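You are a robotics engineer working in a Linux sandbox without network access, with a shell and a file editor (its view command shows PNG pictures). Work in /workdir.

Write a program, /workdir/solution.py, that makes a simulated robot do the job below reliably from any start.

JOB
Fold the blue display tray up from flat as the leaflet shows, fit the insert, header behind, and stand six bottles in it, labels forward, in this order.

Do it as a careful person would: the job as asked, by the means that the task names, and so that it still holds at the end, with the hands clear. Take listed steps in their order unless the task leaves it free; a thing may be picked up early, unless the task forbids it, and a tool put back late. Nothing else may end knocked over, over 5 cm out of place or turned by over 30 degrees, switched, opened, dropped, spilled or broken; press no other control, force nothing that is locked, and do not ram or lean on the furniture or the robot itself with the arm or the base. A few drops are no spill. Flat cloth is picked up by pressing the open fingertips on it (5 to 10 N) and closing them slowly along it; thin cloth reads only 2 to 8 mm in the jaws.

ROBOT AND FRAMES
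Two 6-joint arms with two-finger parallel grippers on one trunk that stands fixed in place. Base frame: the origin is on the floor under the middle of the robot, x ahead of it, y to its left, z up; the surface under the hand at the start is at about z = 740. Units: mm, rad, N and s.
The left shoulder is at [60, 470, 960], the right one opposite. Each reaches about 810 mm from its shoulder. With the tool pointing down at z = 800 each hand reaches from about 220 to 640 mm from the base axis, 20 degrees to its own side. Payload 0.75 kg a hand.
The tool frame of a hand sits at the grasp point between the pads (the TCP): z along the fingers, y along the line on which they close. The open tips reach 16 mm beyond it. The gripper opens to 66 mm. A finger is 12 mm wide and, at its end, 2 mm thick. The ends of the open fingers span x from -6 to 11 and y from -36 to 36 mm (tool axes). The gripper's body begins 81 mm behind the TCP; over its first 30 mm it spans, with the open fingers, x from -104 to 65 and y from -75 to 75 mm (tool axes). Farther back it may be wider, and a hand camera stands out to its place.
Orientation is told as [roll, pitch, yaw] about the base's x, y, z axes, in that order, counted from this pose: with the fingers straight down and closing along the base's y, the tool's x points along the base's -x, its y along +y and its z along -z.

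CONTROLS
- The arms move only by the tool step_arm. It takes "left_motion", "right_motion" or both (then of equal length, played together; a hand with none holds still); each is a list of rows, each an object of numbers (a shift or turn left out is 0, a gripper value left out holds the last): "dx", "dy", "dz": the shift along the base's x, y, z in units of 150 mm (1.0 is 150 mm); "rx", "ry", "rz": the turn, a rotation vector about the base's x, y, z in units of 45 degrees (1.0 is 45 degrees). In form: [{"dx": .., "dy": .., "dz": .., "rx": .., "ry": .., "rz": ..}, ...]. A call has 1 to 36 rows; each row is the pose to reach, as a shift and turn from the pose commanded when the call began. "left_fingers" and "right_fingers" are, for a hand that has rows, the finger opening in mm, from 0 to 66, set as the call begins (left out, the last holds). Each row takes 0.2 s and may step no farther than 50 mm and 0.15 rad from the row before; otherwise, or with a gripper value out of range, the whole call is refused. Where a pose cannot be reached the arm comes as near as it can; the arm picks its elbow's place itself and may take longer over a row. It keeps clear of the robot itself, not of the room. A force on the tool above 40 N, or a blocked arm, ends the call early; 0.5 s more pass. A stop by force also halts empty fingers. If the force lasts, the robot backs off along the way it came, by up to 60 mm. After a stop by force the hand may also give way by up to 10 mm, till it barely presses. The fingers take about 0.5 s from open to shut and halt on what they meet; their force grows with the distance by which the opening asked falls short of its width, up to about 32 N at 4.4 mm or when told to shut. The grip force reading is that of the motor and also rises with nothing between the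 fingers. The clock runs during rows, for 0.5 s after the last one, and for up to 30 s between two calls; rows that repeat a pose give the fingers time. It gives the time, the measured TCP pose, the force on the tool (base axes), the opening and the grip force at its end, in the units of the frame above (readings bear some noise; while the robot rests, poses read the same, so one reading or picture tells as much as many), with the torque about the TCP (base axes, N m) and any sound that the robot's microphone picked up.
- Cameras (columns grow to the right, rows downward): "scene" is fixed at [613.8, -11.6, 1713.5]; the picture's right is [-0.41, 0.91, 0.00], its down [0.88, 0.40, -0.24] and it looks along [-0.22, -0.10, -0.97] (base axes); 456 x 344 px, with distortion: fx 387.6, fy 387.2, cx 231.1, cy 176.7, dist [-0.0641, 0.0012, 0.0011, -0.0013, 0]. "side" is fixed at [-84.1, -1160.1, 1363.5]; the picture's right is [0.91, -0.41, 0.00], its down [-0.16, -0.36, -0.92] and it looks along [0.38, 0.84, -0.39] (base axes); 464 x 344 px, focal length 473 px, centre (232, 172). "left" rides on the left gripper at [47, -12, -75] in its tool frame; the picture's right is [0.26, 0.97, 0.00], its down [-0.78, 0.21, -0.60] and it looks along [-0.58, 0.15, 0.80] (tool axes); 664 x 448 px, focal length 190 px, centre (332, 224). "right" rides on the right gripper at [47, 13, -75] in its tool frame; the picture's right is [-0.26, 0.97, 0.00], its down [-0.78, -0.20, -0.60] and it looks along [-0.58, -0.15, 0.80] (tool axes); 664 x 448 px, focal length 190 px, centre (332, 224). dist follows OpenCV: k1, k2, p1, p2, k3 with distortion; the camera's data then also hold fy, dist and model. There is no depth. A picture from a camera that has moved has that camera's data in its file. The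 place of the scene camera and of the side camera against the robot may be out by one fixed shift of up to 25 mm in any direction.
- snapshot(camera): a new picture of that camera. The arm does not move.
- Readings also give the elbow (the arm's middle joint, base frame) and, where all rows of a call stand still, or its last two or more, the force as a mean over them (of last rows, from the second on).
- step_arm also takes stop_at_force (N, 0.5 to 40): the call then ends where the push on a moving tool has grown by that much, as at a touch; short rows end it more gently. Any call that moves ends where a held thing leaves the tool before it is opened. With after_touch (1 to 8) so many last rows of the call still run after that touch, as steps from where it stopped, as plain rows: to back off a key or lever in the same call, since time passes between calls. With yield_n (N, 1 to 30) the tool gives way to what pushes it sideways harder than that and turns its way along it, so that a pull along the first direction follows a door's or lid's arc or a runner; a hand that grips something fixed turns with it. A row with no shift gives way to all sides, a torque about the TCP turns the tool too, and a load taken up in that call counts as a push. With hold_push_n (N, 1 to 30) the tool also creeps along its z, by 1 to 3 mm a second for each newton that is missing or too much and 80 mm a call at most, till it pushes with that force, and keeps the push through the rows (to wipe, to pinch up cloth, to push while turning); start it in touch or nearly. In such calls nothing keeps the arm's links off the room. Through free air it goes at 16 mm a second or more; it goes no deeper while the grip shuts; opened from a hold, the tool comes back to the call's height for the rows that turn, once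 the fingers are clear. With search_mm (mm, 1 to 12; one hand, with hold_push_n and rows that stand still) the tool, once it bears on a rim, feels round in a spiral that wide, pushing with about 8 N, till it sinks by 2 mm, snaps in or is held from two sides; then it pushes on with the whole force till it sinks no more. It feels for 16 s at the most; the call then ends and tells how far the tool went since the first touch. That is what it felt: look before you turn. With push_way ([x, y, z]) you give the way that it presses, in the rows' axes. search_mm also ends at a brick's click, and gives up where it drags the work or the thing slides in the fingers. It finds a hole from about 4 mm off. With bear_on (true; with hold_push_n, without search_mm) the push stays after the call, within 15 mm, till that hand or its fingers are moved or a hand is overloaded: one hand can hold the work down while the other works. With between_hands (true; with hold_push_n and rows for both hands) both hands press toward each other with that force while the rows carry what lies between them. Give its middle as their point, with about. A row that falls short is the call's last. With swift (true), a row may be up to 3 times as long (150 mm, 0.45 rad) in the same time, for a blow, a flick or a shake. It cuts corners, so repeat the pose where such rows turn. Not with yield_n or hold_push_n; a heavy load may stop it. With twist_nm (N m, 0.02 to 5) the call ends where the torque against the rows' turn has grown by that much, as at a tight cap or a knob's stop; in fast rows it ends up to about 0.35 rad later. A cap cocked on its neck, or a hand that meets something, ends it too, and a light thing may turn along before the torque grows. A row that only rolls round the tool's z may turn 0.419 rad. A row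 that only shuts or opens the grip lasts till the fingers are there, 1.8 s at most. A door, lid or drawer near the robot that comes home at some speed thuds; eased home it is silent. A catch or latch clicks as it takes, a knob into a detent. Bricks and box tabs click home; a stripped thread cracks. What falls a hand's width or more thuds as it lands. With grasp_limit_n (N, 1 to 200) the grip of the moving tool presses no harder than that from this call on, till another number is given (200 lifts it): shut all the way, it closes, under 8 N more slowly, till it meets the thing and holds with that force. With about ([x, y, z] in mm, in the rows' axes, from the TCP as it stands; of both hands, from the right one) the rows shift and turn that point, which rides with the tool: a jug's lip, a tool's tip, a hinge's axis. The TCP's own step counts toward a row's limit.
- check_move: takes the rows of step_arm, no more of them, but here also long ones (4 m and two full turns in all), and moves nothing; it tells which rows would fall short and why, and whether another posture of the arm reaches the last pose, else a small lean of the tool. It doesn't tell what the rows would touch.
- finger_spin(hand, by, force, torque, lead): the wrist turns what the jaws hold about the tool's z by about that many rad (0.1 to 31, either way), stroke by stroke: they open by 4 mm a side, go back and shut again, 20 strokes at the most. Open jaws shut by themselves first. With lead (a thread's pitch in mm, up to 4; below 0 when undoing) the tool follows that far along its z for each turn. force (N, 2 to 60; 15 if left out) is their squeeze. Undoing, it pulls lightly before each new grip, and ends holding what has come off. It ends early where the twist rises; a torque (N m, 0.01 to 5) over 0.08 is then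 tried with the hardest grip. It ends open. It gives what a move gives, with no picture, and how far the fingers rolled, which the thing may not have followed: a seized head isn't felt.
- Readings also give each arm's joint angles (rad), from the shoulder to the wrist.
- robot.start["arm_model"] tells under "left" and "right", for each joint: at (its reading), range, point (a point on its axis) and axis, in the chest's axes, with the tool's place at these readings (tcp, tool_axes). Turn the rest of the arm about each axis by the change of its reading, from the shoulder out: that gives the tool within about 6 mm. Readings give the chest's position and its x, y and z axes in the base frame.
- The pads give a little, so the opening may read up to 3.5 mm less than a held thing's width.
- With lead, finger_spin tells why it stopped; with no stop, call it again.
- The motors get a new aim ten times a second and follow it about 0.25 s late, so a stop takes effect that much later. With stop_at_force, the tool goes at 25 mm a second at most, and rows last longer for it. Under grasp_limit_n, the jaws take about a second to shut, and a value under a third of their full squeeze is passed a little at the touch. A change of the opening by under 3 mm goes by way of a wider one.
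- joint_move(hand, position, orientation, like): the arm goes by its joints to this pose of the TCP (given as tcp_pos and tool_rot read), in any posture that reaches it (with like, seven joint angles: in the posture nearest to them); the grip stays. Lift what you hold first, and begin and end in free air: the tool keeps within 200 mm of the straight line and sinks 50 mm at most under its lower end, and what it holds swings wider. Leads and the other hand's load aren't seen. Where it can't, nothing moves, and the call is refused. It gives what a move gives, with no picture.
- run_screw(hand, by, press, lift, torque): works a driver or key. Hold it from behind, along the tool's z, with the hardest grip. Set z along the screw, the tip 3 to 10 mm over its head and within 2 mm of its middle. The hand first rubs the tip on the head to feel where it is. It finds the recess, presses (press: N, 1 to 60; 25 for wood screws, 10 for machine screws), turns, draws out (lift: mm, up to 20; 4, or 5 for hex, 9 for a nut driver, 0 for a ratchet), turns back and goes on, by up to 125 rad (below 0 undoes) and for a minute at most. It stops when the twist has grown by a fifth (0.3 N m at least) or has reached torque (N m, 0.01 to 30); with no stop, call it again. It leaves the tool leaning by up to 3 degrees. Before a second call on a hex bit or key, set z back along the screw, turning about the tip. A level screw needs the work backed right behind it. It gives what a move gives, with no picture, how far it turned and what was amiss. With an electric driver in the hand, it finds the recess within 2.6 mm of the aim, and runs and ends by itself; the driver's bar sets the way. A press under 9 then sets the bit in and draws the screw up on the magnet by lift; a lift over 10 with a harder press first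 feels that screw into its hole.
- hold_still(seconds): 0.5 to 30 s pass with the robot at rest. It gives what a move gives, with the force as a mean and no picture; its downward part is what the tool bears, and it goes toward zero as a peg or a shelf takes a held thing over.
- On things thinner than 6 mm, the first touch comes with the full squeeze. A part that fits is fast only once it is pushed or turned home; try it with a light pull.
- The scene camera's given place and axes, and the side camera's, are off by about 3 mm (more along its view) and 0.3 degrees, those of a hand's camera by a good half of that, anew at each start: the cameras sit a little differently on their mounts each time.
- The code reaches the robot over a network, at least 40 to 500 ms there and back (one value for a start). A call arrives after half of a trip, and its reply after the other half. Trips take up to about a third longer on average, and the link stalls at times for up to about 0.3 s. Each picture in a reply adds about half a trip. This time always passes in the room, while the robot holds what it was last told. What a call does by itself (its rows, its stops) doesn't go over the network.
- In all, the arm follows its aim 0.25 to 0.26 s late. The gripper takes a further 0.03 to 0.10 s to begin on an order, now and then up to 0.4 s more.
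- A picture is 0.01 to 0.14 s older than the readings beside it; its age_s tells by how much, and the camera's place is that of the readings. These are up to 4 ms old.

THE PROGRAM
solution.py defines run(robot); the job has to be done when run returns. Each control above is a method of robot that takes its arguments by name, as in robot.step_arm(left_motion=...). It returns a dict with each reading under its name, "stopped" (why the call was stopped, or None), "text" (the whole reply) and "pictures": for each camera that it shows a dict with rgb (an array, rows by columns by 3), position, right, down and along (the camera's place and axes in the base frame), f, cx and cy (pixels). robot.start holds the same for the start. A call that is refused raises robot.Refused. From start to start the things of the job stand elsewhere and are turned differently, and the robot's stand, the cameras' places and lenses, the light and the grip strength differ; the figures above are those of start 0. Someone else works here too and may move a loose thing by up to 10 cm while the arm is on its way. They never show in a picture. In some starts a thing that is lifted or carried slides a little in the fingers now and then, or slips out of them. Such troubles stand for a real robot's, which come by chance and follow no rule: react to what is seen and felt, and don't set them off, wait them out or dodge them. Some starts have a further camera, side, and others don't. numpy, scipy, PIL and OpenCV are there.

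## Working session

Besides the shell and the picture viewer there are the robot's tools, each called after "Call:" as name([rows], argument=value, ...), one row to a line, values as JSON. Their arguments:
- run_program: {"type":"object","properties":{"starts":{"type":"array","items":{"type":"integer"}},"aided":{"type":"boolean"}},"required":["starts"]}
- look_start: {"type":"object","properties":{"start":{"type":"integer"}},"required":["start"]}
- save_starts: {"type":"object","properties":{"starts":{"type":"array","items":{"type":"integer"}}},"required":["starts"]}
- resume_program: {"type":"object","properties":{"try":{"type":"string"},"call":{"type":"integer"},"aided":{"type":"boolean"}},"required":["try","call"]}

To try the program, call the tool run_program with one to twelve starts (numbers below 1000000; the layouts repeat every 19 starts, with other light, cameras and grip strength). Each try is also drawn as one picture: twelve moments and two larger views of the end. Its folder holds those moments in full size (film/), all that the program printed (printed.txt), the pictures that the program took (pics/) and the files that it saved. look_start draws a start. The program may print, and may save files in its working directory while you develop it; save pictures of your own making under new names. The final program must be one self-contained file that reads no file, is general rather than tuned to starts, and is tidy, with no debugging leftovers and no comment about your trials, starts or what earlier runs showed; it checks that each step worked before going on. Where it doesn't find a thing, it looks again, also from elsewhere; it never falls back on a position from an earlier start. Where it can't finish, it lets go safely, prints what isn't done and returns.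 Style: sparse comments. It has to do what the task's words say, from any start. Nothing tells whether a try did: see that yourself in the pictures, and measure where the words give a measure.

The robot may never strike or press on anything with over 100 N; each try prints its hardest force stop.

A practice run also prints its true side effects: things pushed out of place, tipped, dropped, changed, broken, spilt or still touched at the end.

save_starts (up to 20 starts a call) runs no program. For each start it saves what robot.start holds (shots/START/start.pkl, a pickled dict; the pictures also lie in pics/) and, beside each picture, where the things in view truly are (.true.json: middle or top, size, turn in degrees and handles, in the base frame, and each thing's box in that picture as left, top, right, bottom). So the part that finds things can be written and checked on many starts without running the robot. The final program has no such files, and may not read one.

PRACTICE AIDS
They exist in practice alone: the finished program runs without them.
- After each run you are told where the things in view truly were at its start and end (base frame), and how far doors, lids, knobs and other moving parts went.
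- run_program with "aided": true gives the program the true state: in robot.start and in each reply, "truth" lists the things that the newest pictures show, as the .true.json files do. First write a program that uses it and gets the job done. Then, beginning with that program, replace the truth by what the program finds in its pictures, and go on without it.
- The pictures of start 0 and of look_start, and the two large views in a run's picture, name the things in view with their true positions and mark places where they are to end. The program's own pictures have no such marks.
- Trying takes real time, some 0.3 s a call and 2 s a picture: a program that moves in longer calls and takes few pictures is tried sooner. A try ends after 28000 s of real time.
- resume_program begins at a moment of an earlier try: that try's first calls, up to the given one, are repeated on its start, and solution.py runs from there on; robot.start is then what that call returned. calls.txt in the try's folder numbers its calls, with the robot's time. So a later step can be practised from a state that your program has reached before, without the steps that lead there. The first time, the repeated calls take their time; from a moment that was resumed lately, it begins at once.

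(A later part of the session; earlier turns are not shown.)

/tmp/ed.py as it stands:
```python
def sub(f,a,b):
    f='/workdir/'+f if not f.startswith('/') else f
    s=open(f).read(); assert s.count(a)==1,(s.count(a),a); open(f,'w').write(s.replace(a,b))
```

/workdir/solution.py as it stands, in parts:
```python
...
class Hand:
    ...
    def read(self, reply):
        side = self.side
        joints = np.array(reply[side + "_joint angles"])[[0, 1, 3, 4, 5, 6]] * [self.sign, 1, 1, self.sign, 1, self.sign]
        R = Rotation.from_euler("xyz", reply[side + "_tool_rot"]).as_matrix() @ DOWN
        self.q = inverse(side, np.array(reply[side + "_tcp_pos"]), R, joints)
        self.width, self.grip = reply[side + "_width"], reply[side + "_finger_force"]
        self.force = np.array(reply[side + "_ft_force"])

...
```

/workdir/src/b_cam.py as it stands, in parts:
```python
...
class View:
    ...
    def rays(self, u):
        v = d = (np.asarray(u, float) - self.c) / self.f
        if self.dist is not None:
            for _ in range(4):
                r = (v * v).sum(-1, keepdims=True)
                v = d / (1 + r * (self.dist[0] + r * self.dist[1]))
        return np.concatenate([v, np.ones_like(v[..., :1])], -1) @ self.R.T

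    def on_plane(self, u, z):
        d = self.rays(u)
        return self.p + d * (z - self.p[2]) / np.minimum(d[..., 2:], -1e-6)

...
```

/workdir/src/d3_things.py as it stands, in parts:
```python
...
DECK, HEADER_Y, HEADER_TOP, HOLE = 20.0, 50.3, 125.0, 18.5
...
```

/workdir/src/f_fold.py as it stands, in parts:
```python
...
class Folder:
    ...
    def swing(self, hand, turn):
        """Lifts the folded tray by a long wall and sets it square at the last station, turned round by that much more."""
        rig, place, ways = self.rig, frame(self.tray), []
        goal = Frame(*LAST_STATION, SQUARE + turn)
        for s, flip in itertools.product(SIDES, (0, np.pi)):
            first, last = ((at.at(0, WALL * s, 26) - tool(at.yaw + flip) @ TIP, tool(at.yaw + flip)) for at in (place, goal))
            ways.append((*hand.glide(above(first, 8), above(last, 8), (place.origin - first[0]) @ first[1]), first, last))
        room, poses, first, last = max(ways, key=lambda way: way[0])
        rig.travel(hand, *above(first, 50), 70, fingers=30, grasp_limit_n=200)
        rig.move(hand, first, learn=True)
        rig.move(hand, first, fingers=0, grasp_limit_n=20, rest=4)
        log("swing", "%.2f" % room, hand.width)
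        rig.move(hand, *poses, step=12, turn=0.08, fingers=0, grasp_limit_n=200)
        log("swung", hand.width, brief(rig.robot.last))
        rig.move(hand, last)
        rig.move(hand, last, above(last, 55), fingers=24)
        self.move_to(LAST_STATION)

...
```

```bash
cd /workdir; cat src/h_insert.py src/i_job.py; cat dev/devlib.py
```

```text
# ---------------------------------------------------------------- handling the insert

def level(x, y, yaw, floor=0.0):
    return vec(x, y, TABLE + floor), rz(yaw)


class Insert:
    def __init__(self, rig):
        self.rig, self.hand = rig, rig.right
        self.pose, self.grip = None, None

    def find(self, hand, places, floor=0.0, holes=range(6)):
        """Looks for the insert at one place after another, and again from the side where something like it shows."""
        looks = [(place, 0.0) for place in places]
        while looks:
            (x, y), turn = looks.pop(0)
            target = vec(min(x, 600), y, TABLE + DECK)
            view = self.rig.gaze(hand, target, 300, hand.bearing(target) + turn, clear=150)
            score, pose = spot_insert(view, (x - 170, x + 170), (y - 170, y + 170), floor)
            pose, rims = refit_insert(view, pose, holes=holes) if pose else (None, 0)
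            log("insert", "%.1f %.1f" % (score, rims), pose and (pose[0], round(np.degrees(heading(pose[1])))))
            if rims > 0.5 * len(holes) and (floor or header_shown(view, pose)) and apart(pose[0], vec(x, y, 0)) < 110:
                self.pose = pose
                return pose
            if not turn and pose and (score > 4.2 or rims > 0.3 * len(holes)):
                looks[:0] = [(pose[0][:2], turn) for turn in (0.1, 1.4, -0.9)]
        raise Failed("the insert was not found")

    def holding(self, pose, grip=None):
        offset, R = grip or self.grip
        return pose[0] + pose[1] @ offset, pose[1] @ R

    def best_grip(self, goal):
        """The grip on the header that suits both the insert's place and the goal, with the room that it leaves."""
        options = []
        for flip in (0, np.pi):
            for along in (0, 22, -22, 44, -44):
                for lean in (0, 0.15, -0.15, 0.3, -0.3, 0.5, -0.5):
                    R = tool(flip, lean, 0)
                    grip = vec(along, HEADER_Y, HEADER_TOP - 27) - R @ TIP, R
                    room = self.hand.room(*[above(self.holding(pose, grip), up) for pose in (self.pose, goal) for up in (0, 70)])
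                    options.append((min(room, 0.12) - 0.0006 * abs(along) - 0.05 * abs(lean), room, grip))
        return max(options, key=lambda option: option[0])[1:]

    def pick(self, grip):
        rig, hand = self.rig, self.hand
        for _ in range(3):
            rig.travel(hand, *above(self.holding(self.pose, grip), 50), 140, fingers=50, grasp_limit_n=200, rest=2)
            seen, rims = refit_insert(hand.look(), self.pose)
            log("over insert", seen[0] - self.pose[0], rims)
            if rims < 2:
                raise Failed("the insert is not where it was")
            moved, self.pose = apart(seen[0], self.pose[0]), seen
            if moved < 8:
                break
        pose = self.holding(self.pose, grip)
        rig.move(hand, above(pose, 35), above(pose, 12), learn=True)
        rig.place(hand, *pose)
        rig.move(hand, pose, fingers=0, grasp_limit_n=15, rest=5)
        rig.move(hand, pose, fingers=0, grasp_limit_n=200)
        log("header", hand.width)
        self.grip = grip

    def check_grip(self):
        """Finds in a picture how the insert hangs in the hand."""
        view, (p, R) = self.hand.look(), self.hand.pose()
        spin = R @ self.grip[1].T
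        (q, Q), rims = fit_insert(view, (p - spin @ self.grip[0], spin), (8, 4, 6, 0.03, 0.15, 0.03), (12, 7, 4, 2.5, 2))
        log("insert grip", rims, (p - q) @ Q - self.grip[0], np.degrees(logm(Q.T @ spin)))
        if rims < 1.2:
            raise Failed("the insert is not in the hand")
        self.grip = (p - q) @ Q, Q.T @ R

    def carry(self, goal, height):
        hand, (p, R) = self.hand, self.hand.aim()
        pivot = -self.grip[0] @ self.grip[1]
        first = self.holding(level(*(p + R @ pivot)[:2], heading(R @ self.grip[1].T), height))
        self.rig.move(hand, *hand.glide(first, self.holding(level(*goal[0][:2], heading(goal[1]), height)), pivot)[1], step=24, learn=True)

    def release(self, goal):
        pose = self.holding(goal)
        self.rig.move(self.hand, above(pose, -4), step=8)
        log("insert down", self.hand.lag())
        pose = above(pose, self.hand.lag() - 4.5)
        self.rig.move(self.hand, pose, fingers=24, rest=2)
        self.grip, self.pose = None, goal
        self.rig.move(self.hand, above(pose, 50))

    def set_aside(self):
        """Puts the insert well to the right, turned as it will go into the tray as far as the arm allows."""
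        goals = [level(400, -510, -np.pi / 2 + turn) for turn in (0, 0.8, -0.8, 1.6, -1.6)]
        goal = next((goal for goal in goals if self.best_grip(goal)[0] > 0.03), goals[0])
        self.pick(self.best_grip(goal)[1])
        self.carry(goal, 14)
        self.check_grip()
        self.release(goal)

    def fit(self, goal):
        """Lowers the insert into the tray."""
        rig, hand = self.rig, self.hand
        if self.best_grip(goal)[0] < 0.03:
            self.set_aside()
        self.pick(self.best_grip(goal)[1])
        self.carry(level(*(goal[0] + goal[1][:, 0] * 215)[:2], heading(goal[1])), 14)
        self.check_grip()
        self.carry(goal, OVER_RIM)
        self.check_grip()
        centre = -self.grip[0] @ self.grip[1]
        for dx, dy in NEARBY:
            pose = self.holding((goal[0] + goal[1] @ vec(dx, dy, 0), goal[1]))
            rig.move(hand, above(pose, 70), above(pose, 61), learn=True)
            rig.place(hand, *above(pose, 53), centre)
            rig.move(hand, above(pose, 36), step=6)
            log("insert entered", hand.lag(), hand.point(centre) - goal[0])
            if hand.lag() < 4:
                return self.release(goal)
            rig.move(hand, above(pose, 60))
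        raise Failed("the insert does not go into the tray")

    def put_back(self):
        """Stands the insert, if it is still in the hand, where it was taken from."""
        if self.grip and self.hand.width > 0.8:
            self.carry(self.pose, OVER_RIM + 10)
            self.release(self.pose)


# ---------------------------------------------------------------- the job

class Job:
    def __init__(self, robot):
        self.rig = Rig(robot)
        self.folder, self.bottles, self.insert = Folder(self.rig), Bottles(self.rig), Insert(self.rig)
        self.sightings, self.blanks = [], []

    def sight(self, hand, distance, clear, *turns):
        """Looks at the flat blank with the hand turned in several ways, and fits the arm's errors to what it sees."""
        folder, good = self.folder, 0
        for yaw, lean, toward in turns:
            view = self.rig.gaze(hand, frame(folder.tray).origin, distance, yaw, lean, toward, clear)
            tray, _ = spot_tray(view, folder.tray)
            pose = vec(*[tray[name] for name in PLACE])
            seen = sight_blank(view, pose)
            log("sight", hand.side, pose, seen and "%.2f" % seen[3])
            if seen is None or seen[3] < 0.5:
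                continue
            for blanks in (self.blanks, self.blanks + [pose]):
                sightings = self.sightings + [(view, len(blanks) - 1, seen)]
                cals, blanks, errors = calibrate(self.rig.hands, sightings, blanks)
                log("cal", len(blanks), blanks[-1], abs(errors).max(1))
                if abs(errors).max() < 2.5:
                    self.sightings, self.blanks, (self.rig.left.cal, self.rig.right.cal) = sightings, blanks, cals
                    folder.tray.update(zip(PLACE, blanks[-1]))
                    good += 1
                    break
        if good < 2:
            raise Failed("the blank's outline was not seen well")

    def new_blank(self):
        self.blanks.append(vec(*[self.folder.tray[name] for name in PLACE]))

    def learn_arms(self):
        for hand in self.rig.hands:
            self.rig.home(hand)
        self.folder.tray, misfit = spot_tray(self.rig.scene(), self.folder.tray)
        if misfit > 0.12:
            self.folder.find()
        self.new_blank()
        for hand in self.rig.hands[::-1]:
            out = hand.bearing(frame(self.folder.tray).origin)
            self.sight(hand, 300, 140, (out, 0, 0), (out + 0.9, 0.2, out + 1.2), (out - 0.9, 0.2, out - 1.2))
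            self.rig.home(hand)

    def clear_bottles(self):
        self.bottles.clear_away()
        self.rig.home(self.rig.left)

    def find_insert(self):
        """Finds the loose insert; the right arm may hide it from the scene camera."""
        rig, guesses = self.rig, []
        for park in (rig.home, rig.aside):
            park(rig.right)
            guesses.append(spot_insert(rig.scene()))
        places = [pose[0][:2] for _, pose in sorted(guesses, key=lambda guess: -guess[0]) if pose]
        self.insert.find(rig.right, places[:1] + [(400, -480), (400, -650), (540, -480), (400, -300)] + places[1:])

    def clear_insert(self):
        self.find_insert()
        p, R = self.insert.pose
        if any(x < 600 and y > -400 for x, y, _ in SLAB @ R.T + p):
            self.insert.set_aside()

    def square_blank(self):
        folder, rig = self.folder, self.rig
        for _ in range(8):
            folder.see(rig.right, {}, x=60, z=190)
            if folder.settled(WALL_STATIONS[1], 15):
                break
        else:
            raise Failed("the blank does not slide")
        rig.aside(rig.left)
        self.new_blank()
        half = np.pi / 2
        self.sight(rig.right, 200, 60, (0, 0.5, half), (-0.5, 0.1, 0), (half, 0.3, half))
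        rig.home(rig.right)
        self.sight(rig.left, 200, 60, (-half, 0.3, -half), (0, 0.5, -half), (half, 0.35, -half))
        rig.travel(rig.left, frame(folder.tray).at(-260, 0, 140), rig.left.aim()[1], 100)

    def right_ears(self):
        folder, rig = self.folder, self.rig
        rig.aside(rig.right)
        folder.hold(rig.left, EAR_STATION)
        folder.fold_ears(rig.right)
        folder.let_go(rig.left)

    def end(self, hand, holder, station, sweep_station=None):
        folder, rig = self.folder, self.rig
        if not folder.is_shut(hand):
            rig.aside(hand)
            folder.hold(holder, station)
            folder.fold_ears(hand)
            if sweep_station:
                folder.draw_to(holder, sweep_station)
                folder.see(hand, {})
            folder.close_end(hand, holder)
            folder.let_go(holder)
        rig.aside(holder)
        folder.lock_end(hand)

    def fit_insert(self):
        """Fits the insert, unless it is seen to sit in the tray already, and checks it."""
        rig, folder, insert = self.rig, self.folder, self.insert
        rig.home(rig.left)
        for _ in range(2):
            view = folder.overlook(rig.right, x=60, z=200)
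            seen, rims = fit_insert(view, level(*[folder.tray[name] for name in PLACE], CARD))
            log("in tray", rims, seen[0])
            if rims > 3 and header_shown(view, seen):
                insert.pose = seen
                return rig.home(rig.right)
            self.find_insert()
            folder.see(rig.right, {}, x=60)
            if folder.away(LAST_STATION) > 60:
                folder.face_front()
                raise Failed("the tray had moved")
            insert.fit(level(*[folder.tray[name] for name in PLACE], CARD))
        raise Failed("the insert does not sit in the tray")

    def add_bottle(self):
        rig, bottles = self.rig, self.bottles
        if not (bottles.insert and bottles.loose):
            near = (bottles.insert or self.insert.pose)[0]
            if bottles.insert and bottles.tick_off(rig.gaze(rig.left, near, 300, clear=150)):
                return
            places = near[:2] + [(0, 0), (0, 90), (0, -90), (90, 0), (-90, 0)]
            bottles.insert = self.insert.find(rig.left, places, CARD, bottles.empty)
            bottles.survey()
        bottles.stand_in()

    def stand_back(self):
        """Puts down what the hands hold, opens them and takes them away from the work."""
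        rig = self.rig
        for carrier in (self.bottles, self.insert):
            with contextlib.suppress(Failed):
                carrier.put_back()
            carrier.grip = None
        self.bottles.loose, self.folder.held = [], None
        for hand in rig.hands:
            hand.bear()
            p, R = hand.pose()
            if hand.point()[2] < TABLE + 130:
                with contextlib.suppress(Failed):
                    rig.move(hand, (p + UP * 2, R), fingers=min(hand.width + 14, 66), grasp_limit_n=200, rest=2)
                with contextlib.suppress(Failed):
                    rig.move(hand, (p + UP * 60, R))
        for hand in rig.hands:
            with contextlib.suppress(Failed):
                rig.home(hand)

    def attempt(self, name, step):
        for _ in range(8):
            try:
                step()
                return True
            except (Failed, ValueError, cv2.error) as problem:
                print(f"{name}: {problem}")
                self.stand_back()
        return False

    def steps(self):
        rig, folder = self.rig, self.folder
        return [("finding the blank", self.learn_arms),
                ("moving the bottles aside", self.clear_bottles),
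                ("moving the insert aside", self.clear_insert),
                ("squaring the blank", self.square_blank),
                ("the back wall", lambda: folder.raise_wall(1)),
                ("the front wall", lambda: folder.raise_wall(-1)),
                ("the right ears", self.right_ears),
                ("the left end", lambda: self.end(rig.left, rig.right, EAR_STATION, BEND_STATION)),
                ("the right end", lambda: self.end(rig.right, rig.left, LAST_STATION)),
                ("turning the print to the front", folder.face_front),
                ("the insert", self.fit_insert),
                *[(f"bottle {k + 1}", self.add_bottle) for k in range(6)],
                ("taking the hand away", lambda: rig.home(rig.left))]


def run(robot):
    job = Job(robot)
    steps = job.steps()
    while steps and job.attempt(*steps[0]):
        steps.pop(0)
    print("Not done: " + ", ".join(name for name, _ in steps) if steps else "Done.")
import pickle,glob,sys,os,contextlib,traceback,time,json
exec(''.join(open(f).read() for f in sorted(glob.glob('/workdir/src/*.py'))))
np.set_printoptions(suppress=True,precision=1,linewidth=170)
ROBOT=[None];BASE=[0]
class Rec:
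    def __init__(s,robot):
        s.robot=robot;s.start=robot.start;s.Refused=robot.Refused;s.log=[('start',{},robot.start,None)];s.last=robot.start;s.known={}
    def __getattr__(s,name):
        f=getattr(s.robot,name)
        def g(**kw):
            r=f(**kw); s.log.append((name,kw,r,None));s.last=r
            if name!='snapshot':
                ex=[l for l in r['text'].split('\n') if l and not l.startswith(('left_','right_','time','chest','left joints','right joints','stops so far'))]
                if ex or r['stopped']: print('   !!',ncall(),(r['stopped'] or '')[:80],[e[:130] for e in ex if not e.startswith('stopped')])
            return r
        return g
    def save(s): pickle.dump([None]*BASE[0]+s.log,open('log.pkl','wb'))
def ncall(): return BASE[0]+len(ROBOT[0].log)-1
def truth(r,name): return [t for t in r.get('truth',[]) if t['name']==name]
def brief(r):
    t=truth(r,'blue display tray')
    return ' '.join('%s=%.0f'%(''.join(w[0] for w in t['name'].split()[3:]),t['now']) for t in r.get('truth',[]) if abs(t.get('now',0))>1.5)+(' @%d,%d,%d %d t%s'%(*t[0]['centre'],t[0]['yaw'],t[0]['tilt']) if t else '')
def log(*a):
    if ROBOT[0] is None: return print(*a)
    r=ROBOT[0];print(ncall(),*a,*(['|',brief(r.last)[:110]] if a[0] in('see','find') else []))
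def tell(s): return '%.1f %.1f %.1f '%(s['x'],s['y'],np.degrees(s['yaw']))+' '.join('%s=%.1f'%(''.join(w[0] for w in k.split()),np.degrees(s[k])) for k in CREASES if abs(s[k])>.02)
class Pk(pickle.Pickler):
    def persistent_id(s,o):
        if o is ROBOT[0] and o is not None: return 'robot'
        if isinstance(o,type) and globals().get(o.__name__) is o and o.__module__==Hand.__module__: return o.__name__
class Up(pickle.Unpickler):
    def persistent_load(s,n): return ROBOT[0] if n=='robot' else globals()[n]
def keep(job,k):
    for v,_,_ in job.sightings: v.rgb=v.soft=v.free=None
    Pk(open(f'state_{k}.pkl','wb')).dump((job,ncall()));print('## step',k,'call',ncall(),'cpu %d'%time.process_time())
def rundir(run): return f'/workdir/runs/{run}' if run and os.path.isdir(f'/workdir/runs/{run}') else sorted(glob.glob(f'/workdir/runs/{run}*'))[-1]
def restore(run,k):
    job,BASE[0]=Up(open(f'{rundir(run)}/state_{k}.pkl','rb')).load();return job
def dev_run(robot,main):
    robot=ROBOT[0]=Rec(robot)
    try:
        with contextlib.redirect_stdout(open('out.txt','w',buffering=1)):
            try: main(robot)
            except Exception: print(''.join(l for l in traceback.format_exc().splitlines(True) if not l.startswith('    '))[-700:])
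    finally: robot.save()
def getlog(run): return pickle.load(open(rundir(run)+'/log.pkl','rb'))
def save_sheet(ims,cols=2,scale=1):
    sys.path.insert(0,'/workdir/dev');from util import montage;montage(ims,cols,'/workdir/pics/sheet.png',scale)
def sheet(run,ids=None,cam=None,scale=1,cols=3,crop=None):
    ims=[]
    for i,e in enumerate(getlog(run)):
        if e and e[0]=='snapshot' and (ids is None or i in ids) and (cam is None or e[1]['camera']==cam):
            im=np.array(e[2]['pictures'][e[1]['camera']]['rgb'])
            if crop: im=im[crop[1]:crop[3],crop[0]:crop[2]].copy()
            cv2.putText(im,str(i),(3,16),0,.55,(255,0,0),2);ims.append(im)
    save_sheet(ims,cols,scale)
def load_view(L,i,rig):
    n,kw,r,_=L[i];cam=kw['camera'];pic=r['pictures'][cam]
    if cam in('scene','side'): return View(pic)
    h=getattr(rig,cam);h.read([x[2] for x in L[:i] if x and "left_joint angles" in x[2]][-1]);v=View(pic,*h.camera(h.q,h.cal));v.free=finger_mask(v,h.mount,h.width);v.hand=h;v.q=h.q;return v
def overlay(v,polys,weight=None):
    im=v.rgb.copy()
    if weight is not None: im[weight<.5]//=2
    m=(draw(v,polys,1)>.5).astype(np.uint8);im[(m-cv2.erode(m,np.ones((3,3),np.uint8)))>0]=(255,0,0);return im
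def shot(k):
    s=pickle.load(open(f'/workdir/shots/{k}/start.pkl','rb'));T={}
    for f in glob.glob(f'/workdir/shots/{k}/pics/*.true.json'):
        for t in json.load(open(f))['things']: T[t['name'],tuple(t['centre'])]=t
    return s,list(T.values())
def hand_boxes(w):
    B=[((-24,-77,-100),(24,77,-77)),((-120,-26,-142),(-40,26,-97)),((25,-25,-93),(66,25,-72)),((-42,-35,-200),(35,35,-100))]
    for s in (1,-1):
        for z0,z1,x0,x1,t in ((4,16,-4,11,7),(-10,4,-10,14,13),(-30,-10,-17,18,21),(-77,-30,-27,28,26)):
            y=sorted((s*w/2,s*(w/2+t)));B.append(((x0,y[0],z0),(x1,y[1],z1)))
    return np.array(B,float)
def hands_gap(a,wa,b,wb):
    g=np.stack(np.meshgrid(*[np.linspace(0,1,5)]*3),-1).reshape(-1,3);best=1e9
    for (p,R),w,(p2,R2),w2 in ((a,wa,b,wb),(b,wb,a,wa)):
        B=hand_boxes(w);P=(B[:,None,0]+(B[:,None,1]-B[:,None,0])*g).reshape(-1,3);P=(P@R.T+p-p2)@R2;C=hand_boxes(w2)
        best=min(best,np.linalg.norm(np.maximum(np.maximum(C[:,None,0]-P,P-C[:,None,1]),0),axis=-1).min())
    return best
def play(robot,run=None,first=0,last=99,at=None,prep=None):
    job=restore(run,first) if run else Job(robot)
    if run:
        for k,v in vars(Bottles(job.rig)).items(): vars(job.bottles).setdefault(k,v)
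    if at:
        BASE[0]=at
        for h in job.rig.hands: h.read(robot.start);h.resync()
        if prep: exec(prep)
        _sb(job)
    for k,(name,step) in enumerate(job.steps()):
        if first<=k<=last:
            if not job.attempt(name,step): return print('GAVE UP',name)
            keep(job,k+1)

_sb=Job.stand_back
def sb(s):
    print('   FAIL at',ncall(),[(f.name,f.lineno) for f in traceback.extract_tb(sys.exc_info()[2])][1:]);_sb(s)
Job.stand_back=sb

def calls(run,a,b,state=None,side=None):
    L=getlog(run);rig=restore(run,state or 1).rig
    for i in range(a,b+1):
        name,kw,r,_=L[i]
        if name!='step_arm': print(i,name,kw);continue
        sd='left' if 'left_motion' in kw else 'right';h=getattr(rig,sd);h.read(r);p,R=h.pose()
        print(i,sd[0],len(kw[sd+'_motion']),kw.get(sd+'_fingers'),kw.get('grasp_limit_n'),h.point()-UP*TABLE,'w%.1f g%.0f'%(h.width,h.grip),h.force,brief(r)[-60:],(r['stopped'] or '')[:40],r.get('heard') or '')
```

```bash
cd /workdir; cat /tmp/ed.py 2>/dev/null; ./build; python3 -m pyflakes solution.py 2>&1 | head; cat > dev/unused.py <<'E'
import ast,re,collections
src=open('/workdir/solution.py').read();T=ast.parse(src)
loads=collections.Counter()
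for n in ast.walk(T):
    if isinstance(n,ast.Name) and isinstance(n.ctx,ast.Load): loads[n.id]+=1
    if isinstance(n,ast.Attribute) and isinstance(n.ctx,ast.Load): loads[n.attr]+=1
for n in ast.walk(T):
    if isinstance(n,(ast.FunctionDef,ast.ClassDef)) and not loads[n.name] and not n.name.startswith('__'): print('unused def',n.name,n.lineno)
    if isinstance(n,ast.Attribute) and isinstance(n.ctx,ast.Store) and not loads[n.attr]: print('unused attr',n.attr,n.lineno)
for n in T.body:
    if isinstance(n,ast.Assign):
        for m in ast.walk(n):
            if isinstance(m,ast.Name) and isinstance(m.ctx,ast.Store) and not loads[m.id]: print('unused global',m.id,m.lineno)
for f in ast.walk(T):
    if isinstance(f,ast.FunctionDef):
        L={m.id for m in ast.walk(f) if isinstance(m,ast.Name) and isinstance(m.ctx,ast.Load)}
        for m in ast.walk(f):
            if isinstance(m,ast.Name) and isinstance(m.ctx,ast.Store) and m.id not in L and m.id!='_': print('unused local',f.name,m.id,m.lineno)
        for a in f.args.args:
            if a.arg not in L and a.arg!='self': print('unused arg',f.name,a.arg)
print('longest line',max(map(len,src.splitlines())))
E
python3 dev/unused.py; grep -n '#' solution.py | grep -v -- '-----'; ls runs | tail -5; df -h /workdir | tail -1; nproc
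```

```text
def sub(f,a,b):
    f='/workdir/'+f if not f.startswith('/') else f
    s=open(f).read(); assert s.count(a)==1,(s.count(a),a); open(f,'w').write(s.replace(a,b))
2109 lines
python3.13: No module named pyflakes
unused def run 2104
unused def on_plane 189
unused global HEADER 734
unused local swing room 1451
longest line 146
124:# joint zeros, sag under the arm's weight, tool offset, base offset
061_start211
061_start214
061_start218
061_start220
061_start226
/dev/vda        252G  6.8G   75G   9% /
2
```

```bash
cd /workdir; grep -n "on_plane\|HEADER\b" src/*.py dev/*.py | head -20; cat brief; cat o; cat dev/entries.py; cat dev/jumps.py
```

```text
src/b_cam.py:55:    def on_plane(self, u, z):
src/d3_things.py:100:HEADER = np.array([(x, HEADER_Y + y, z) for x in (75, -75) for y in (1, -1) for z in (DECK, HEADER_TOP)])
dev/solution_055.py:189:    def on_plane(self, u, z):
dev/solution_055.py:734:HEADER = np.array([(x, HEADER_Y + y, z) for x in (75, -75) for y in (1, -1) for z in (DECK, HEADER_TOP)])
dev/solution_056.py:189:    def on_plane(self, u, z):
dev/solution_056.py:734:HEADER = np.array([(x, HEADER_Y + y, z) for x in (75, -75) for y in (1, -1) for z in (DECK, HEADER_TOP)])
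#!/bin/bash
cd /workdir; n=${1:-$(ls runs | tail -1 | cut -c1-3)}
for d in runs/${n}_*; do echo "== $d $(grep '## step' $d/out.txt | tail -1)"; grep -E "FAIL|GAVE|Error|^[a-z].*: |!!" $d/out.txt | grep -v "heard: click, click" | cut -c1-${W:-170} | head -${N:-8}; done
#!/bin/bash
for d in $(ls -d /workdir/runs/$(ls /workdir/runs | tail -1 | cut -c1-3)_*); do echo "== $d"; cut -c1-${W:-200} $d/out.txt; done
exec(open('/workdir/dev/devlib.py').read())
import re
for d in sorted(glob.glob('/workdir/runs/%s_*'%sys.argv[1])):
    run=os.path.basename(d);L=getlog(run);lines=open(d+'/out.txt').read().split('\n')
    for k,l in enumerate(lines):
        m=re.match(r'(\d+) entered (\S+)',l)
        if not m: continue
        i=int(m[1]);h=[x for x in lines[:k] if re.match(r'\d+ hole ',x)][-1];n=int(h.split()[2])
        g=[x for x in lines[:k] if re.match(r'\d+ grip ',x)][-1]
        out=[]
        for j in (i-1,i):
            r=L[j][2];t=truth(r,'white display insert')[0];R=rz(rad(t['yaw']));c=vec(*t['centre'])
            b=max(truth(r,'syrup bottle'),key=lambda b:b['centre'][2])
            out.append('%s z%d t%s'%(((vec(*b['centre'])-c)@R)[:2]-HOLES[n,:2],b['centre'][2]-790,b['tilt']))
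        print(run[-3:],i,'hole',n,'lag',m[2],*out,'|',' '.join(h.split()[3:]),'|',g.split(']')[0].split('[')[1], '<<<<'*(float(m[2])>4))
print(t,b)
exec(open('/workdir/dev/devlib.py').read())
def jumps(run):
    L=getlog(run);last={}
    for i,e in enumerate(L):
        if not e: continue
        r=e[2]
        if 'left_tcp_pos' in r: tcp=[np.array(r[s+'_tcp_pos']) for s in('left','right')]
        now={}
        for t in r.get('truth',[]):
            if t['name'] in('blue display tray','white display insert','syrup bottle'): now.setdefault(t['name'],[]).append(np.array(t['centre']))
        for n,ps in now.items():
            if n in last and len(last[n][0])==len(ps):
                for p in ps:
                    d=min(np.linalg.norm(p-q) for q in last[n][0])
                    q=[q for q in last[n][0] if min(np.linalg.norm(q-pp) for pp in ps)>8]
                    if d>15 and q and min(np.linalg.norm(t-p) for t in tcp)>130 and min(np.linalg.norm(t-q[0]) for t in last[n][1])>130: print(run,i,n,q[0],'->',p,'hands',*[t for t in tcp])
            last[n]=ps,tcp
for d in sorted(glob.glob('/workdir/runs/%s_*'%sys.argv[1])): jumps(os.path.basename(d))
```

```bash
cd /workdir; python3 - <<'E'
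import sys;sys.path.insert(0,'/tmp')
from ed import sub
sub('src/b_cam.py','''    def on_plane(self, u, z):
        d = self.rays(u)
        return self.p + d * (z - self.p[2]) / np.minimum(d[..., 2:], -1e-6)

''','')
sub('src/d3_things.py','HEADER = np.array([(x, HEADER_Y + y, z) for x in (75, -75) for y in (1, -1) for z in (DECK, HEADER_TOP)])\n','')
sub('src/f_fold.py','''        room, poses, first, last = max(ways, key=lambda way: way[0])''','''        _, poses, first, last = max(ways, key=lambda way: way[0])''')
sub('src/f_fold.py','''log("swing", "%.2f" % room, hand.width)''','''log("swing", "%.2f" % _, hand.width)''')
E
./build; python3 dev/unused.py; grep -n "rays(" src/*.py
```

```text
2104 lines
unused def run 2099
unused def rays 181
longest line 146
src/b_cam.py:47:    def rays(self, u):
```

```bash
cd /workdir; python3 - <<'E'
import sys;sys.path.insert(0,'/tmp')
from ed import sub
sub('src/b_cam.py','''    def rays(self, u):
        v = d = (np.asarray(u, float) - self.c) / self.f
        if self.dist is not None:
            for _ in range(4):
                r = (v * v).sum(-1, keepdims=True)
                v = d / (1 + r * (self.dist[0] + r * self.dist[1]))
        return np.concatenate([v, np.ones_like(v[..., :1])], -1) @ self.R.T

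''','')
E
./build; python3 dev/unused.py; cp solution.py dev/solution_062.py; ./sol ""; cat solution.py
```

```text
2096 lines
unused def run 2091
longest line 146
exec(open('/workdir/dev/devlib.py').read())
def run(robot): dev_run(robot,lambda r:play(r,))
```

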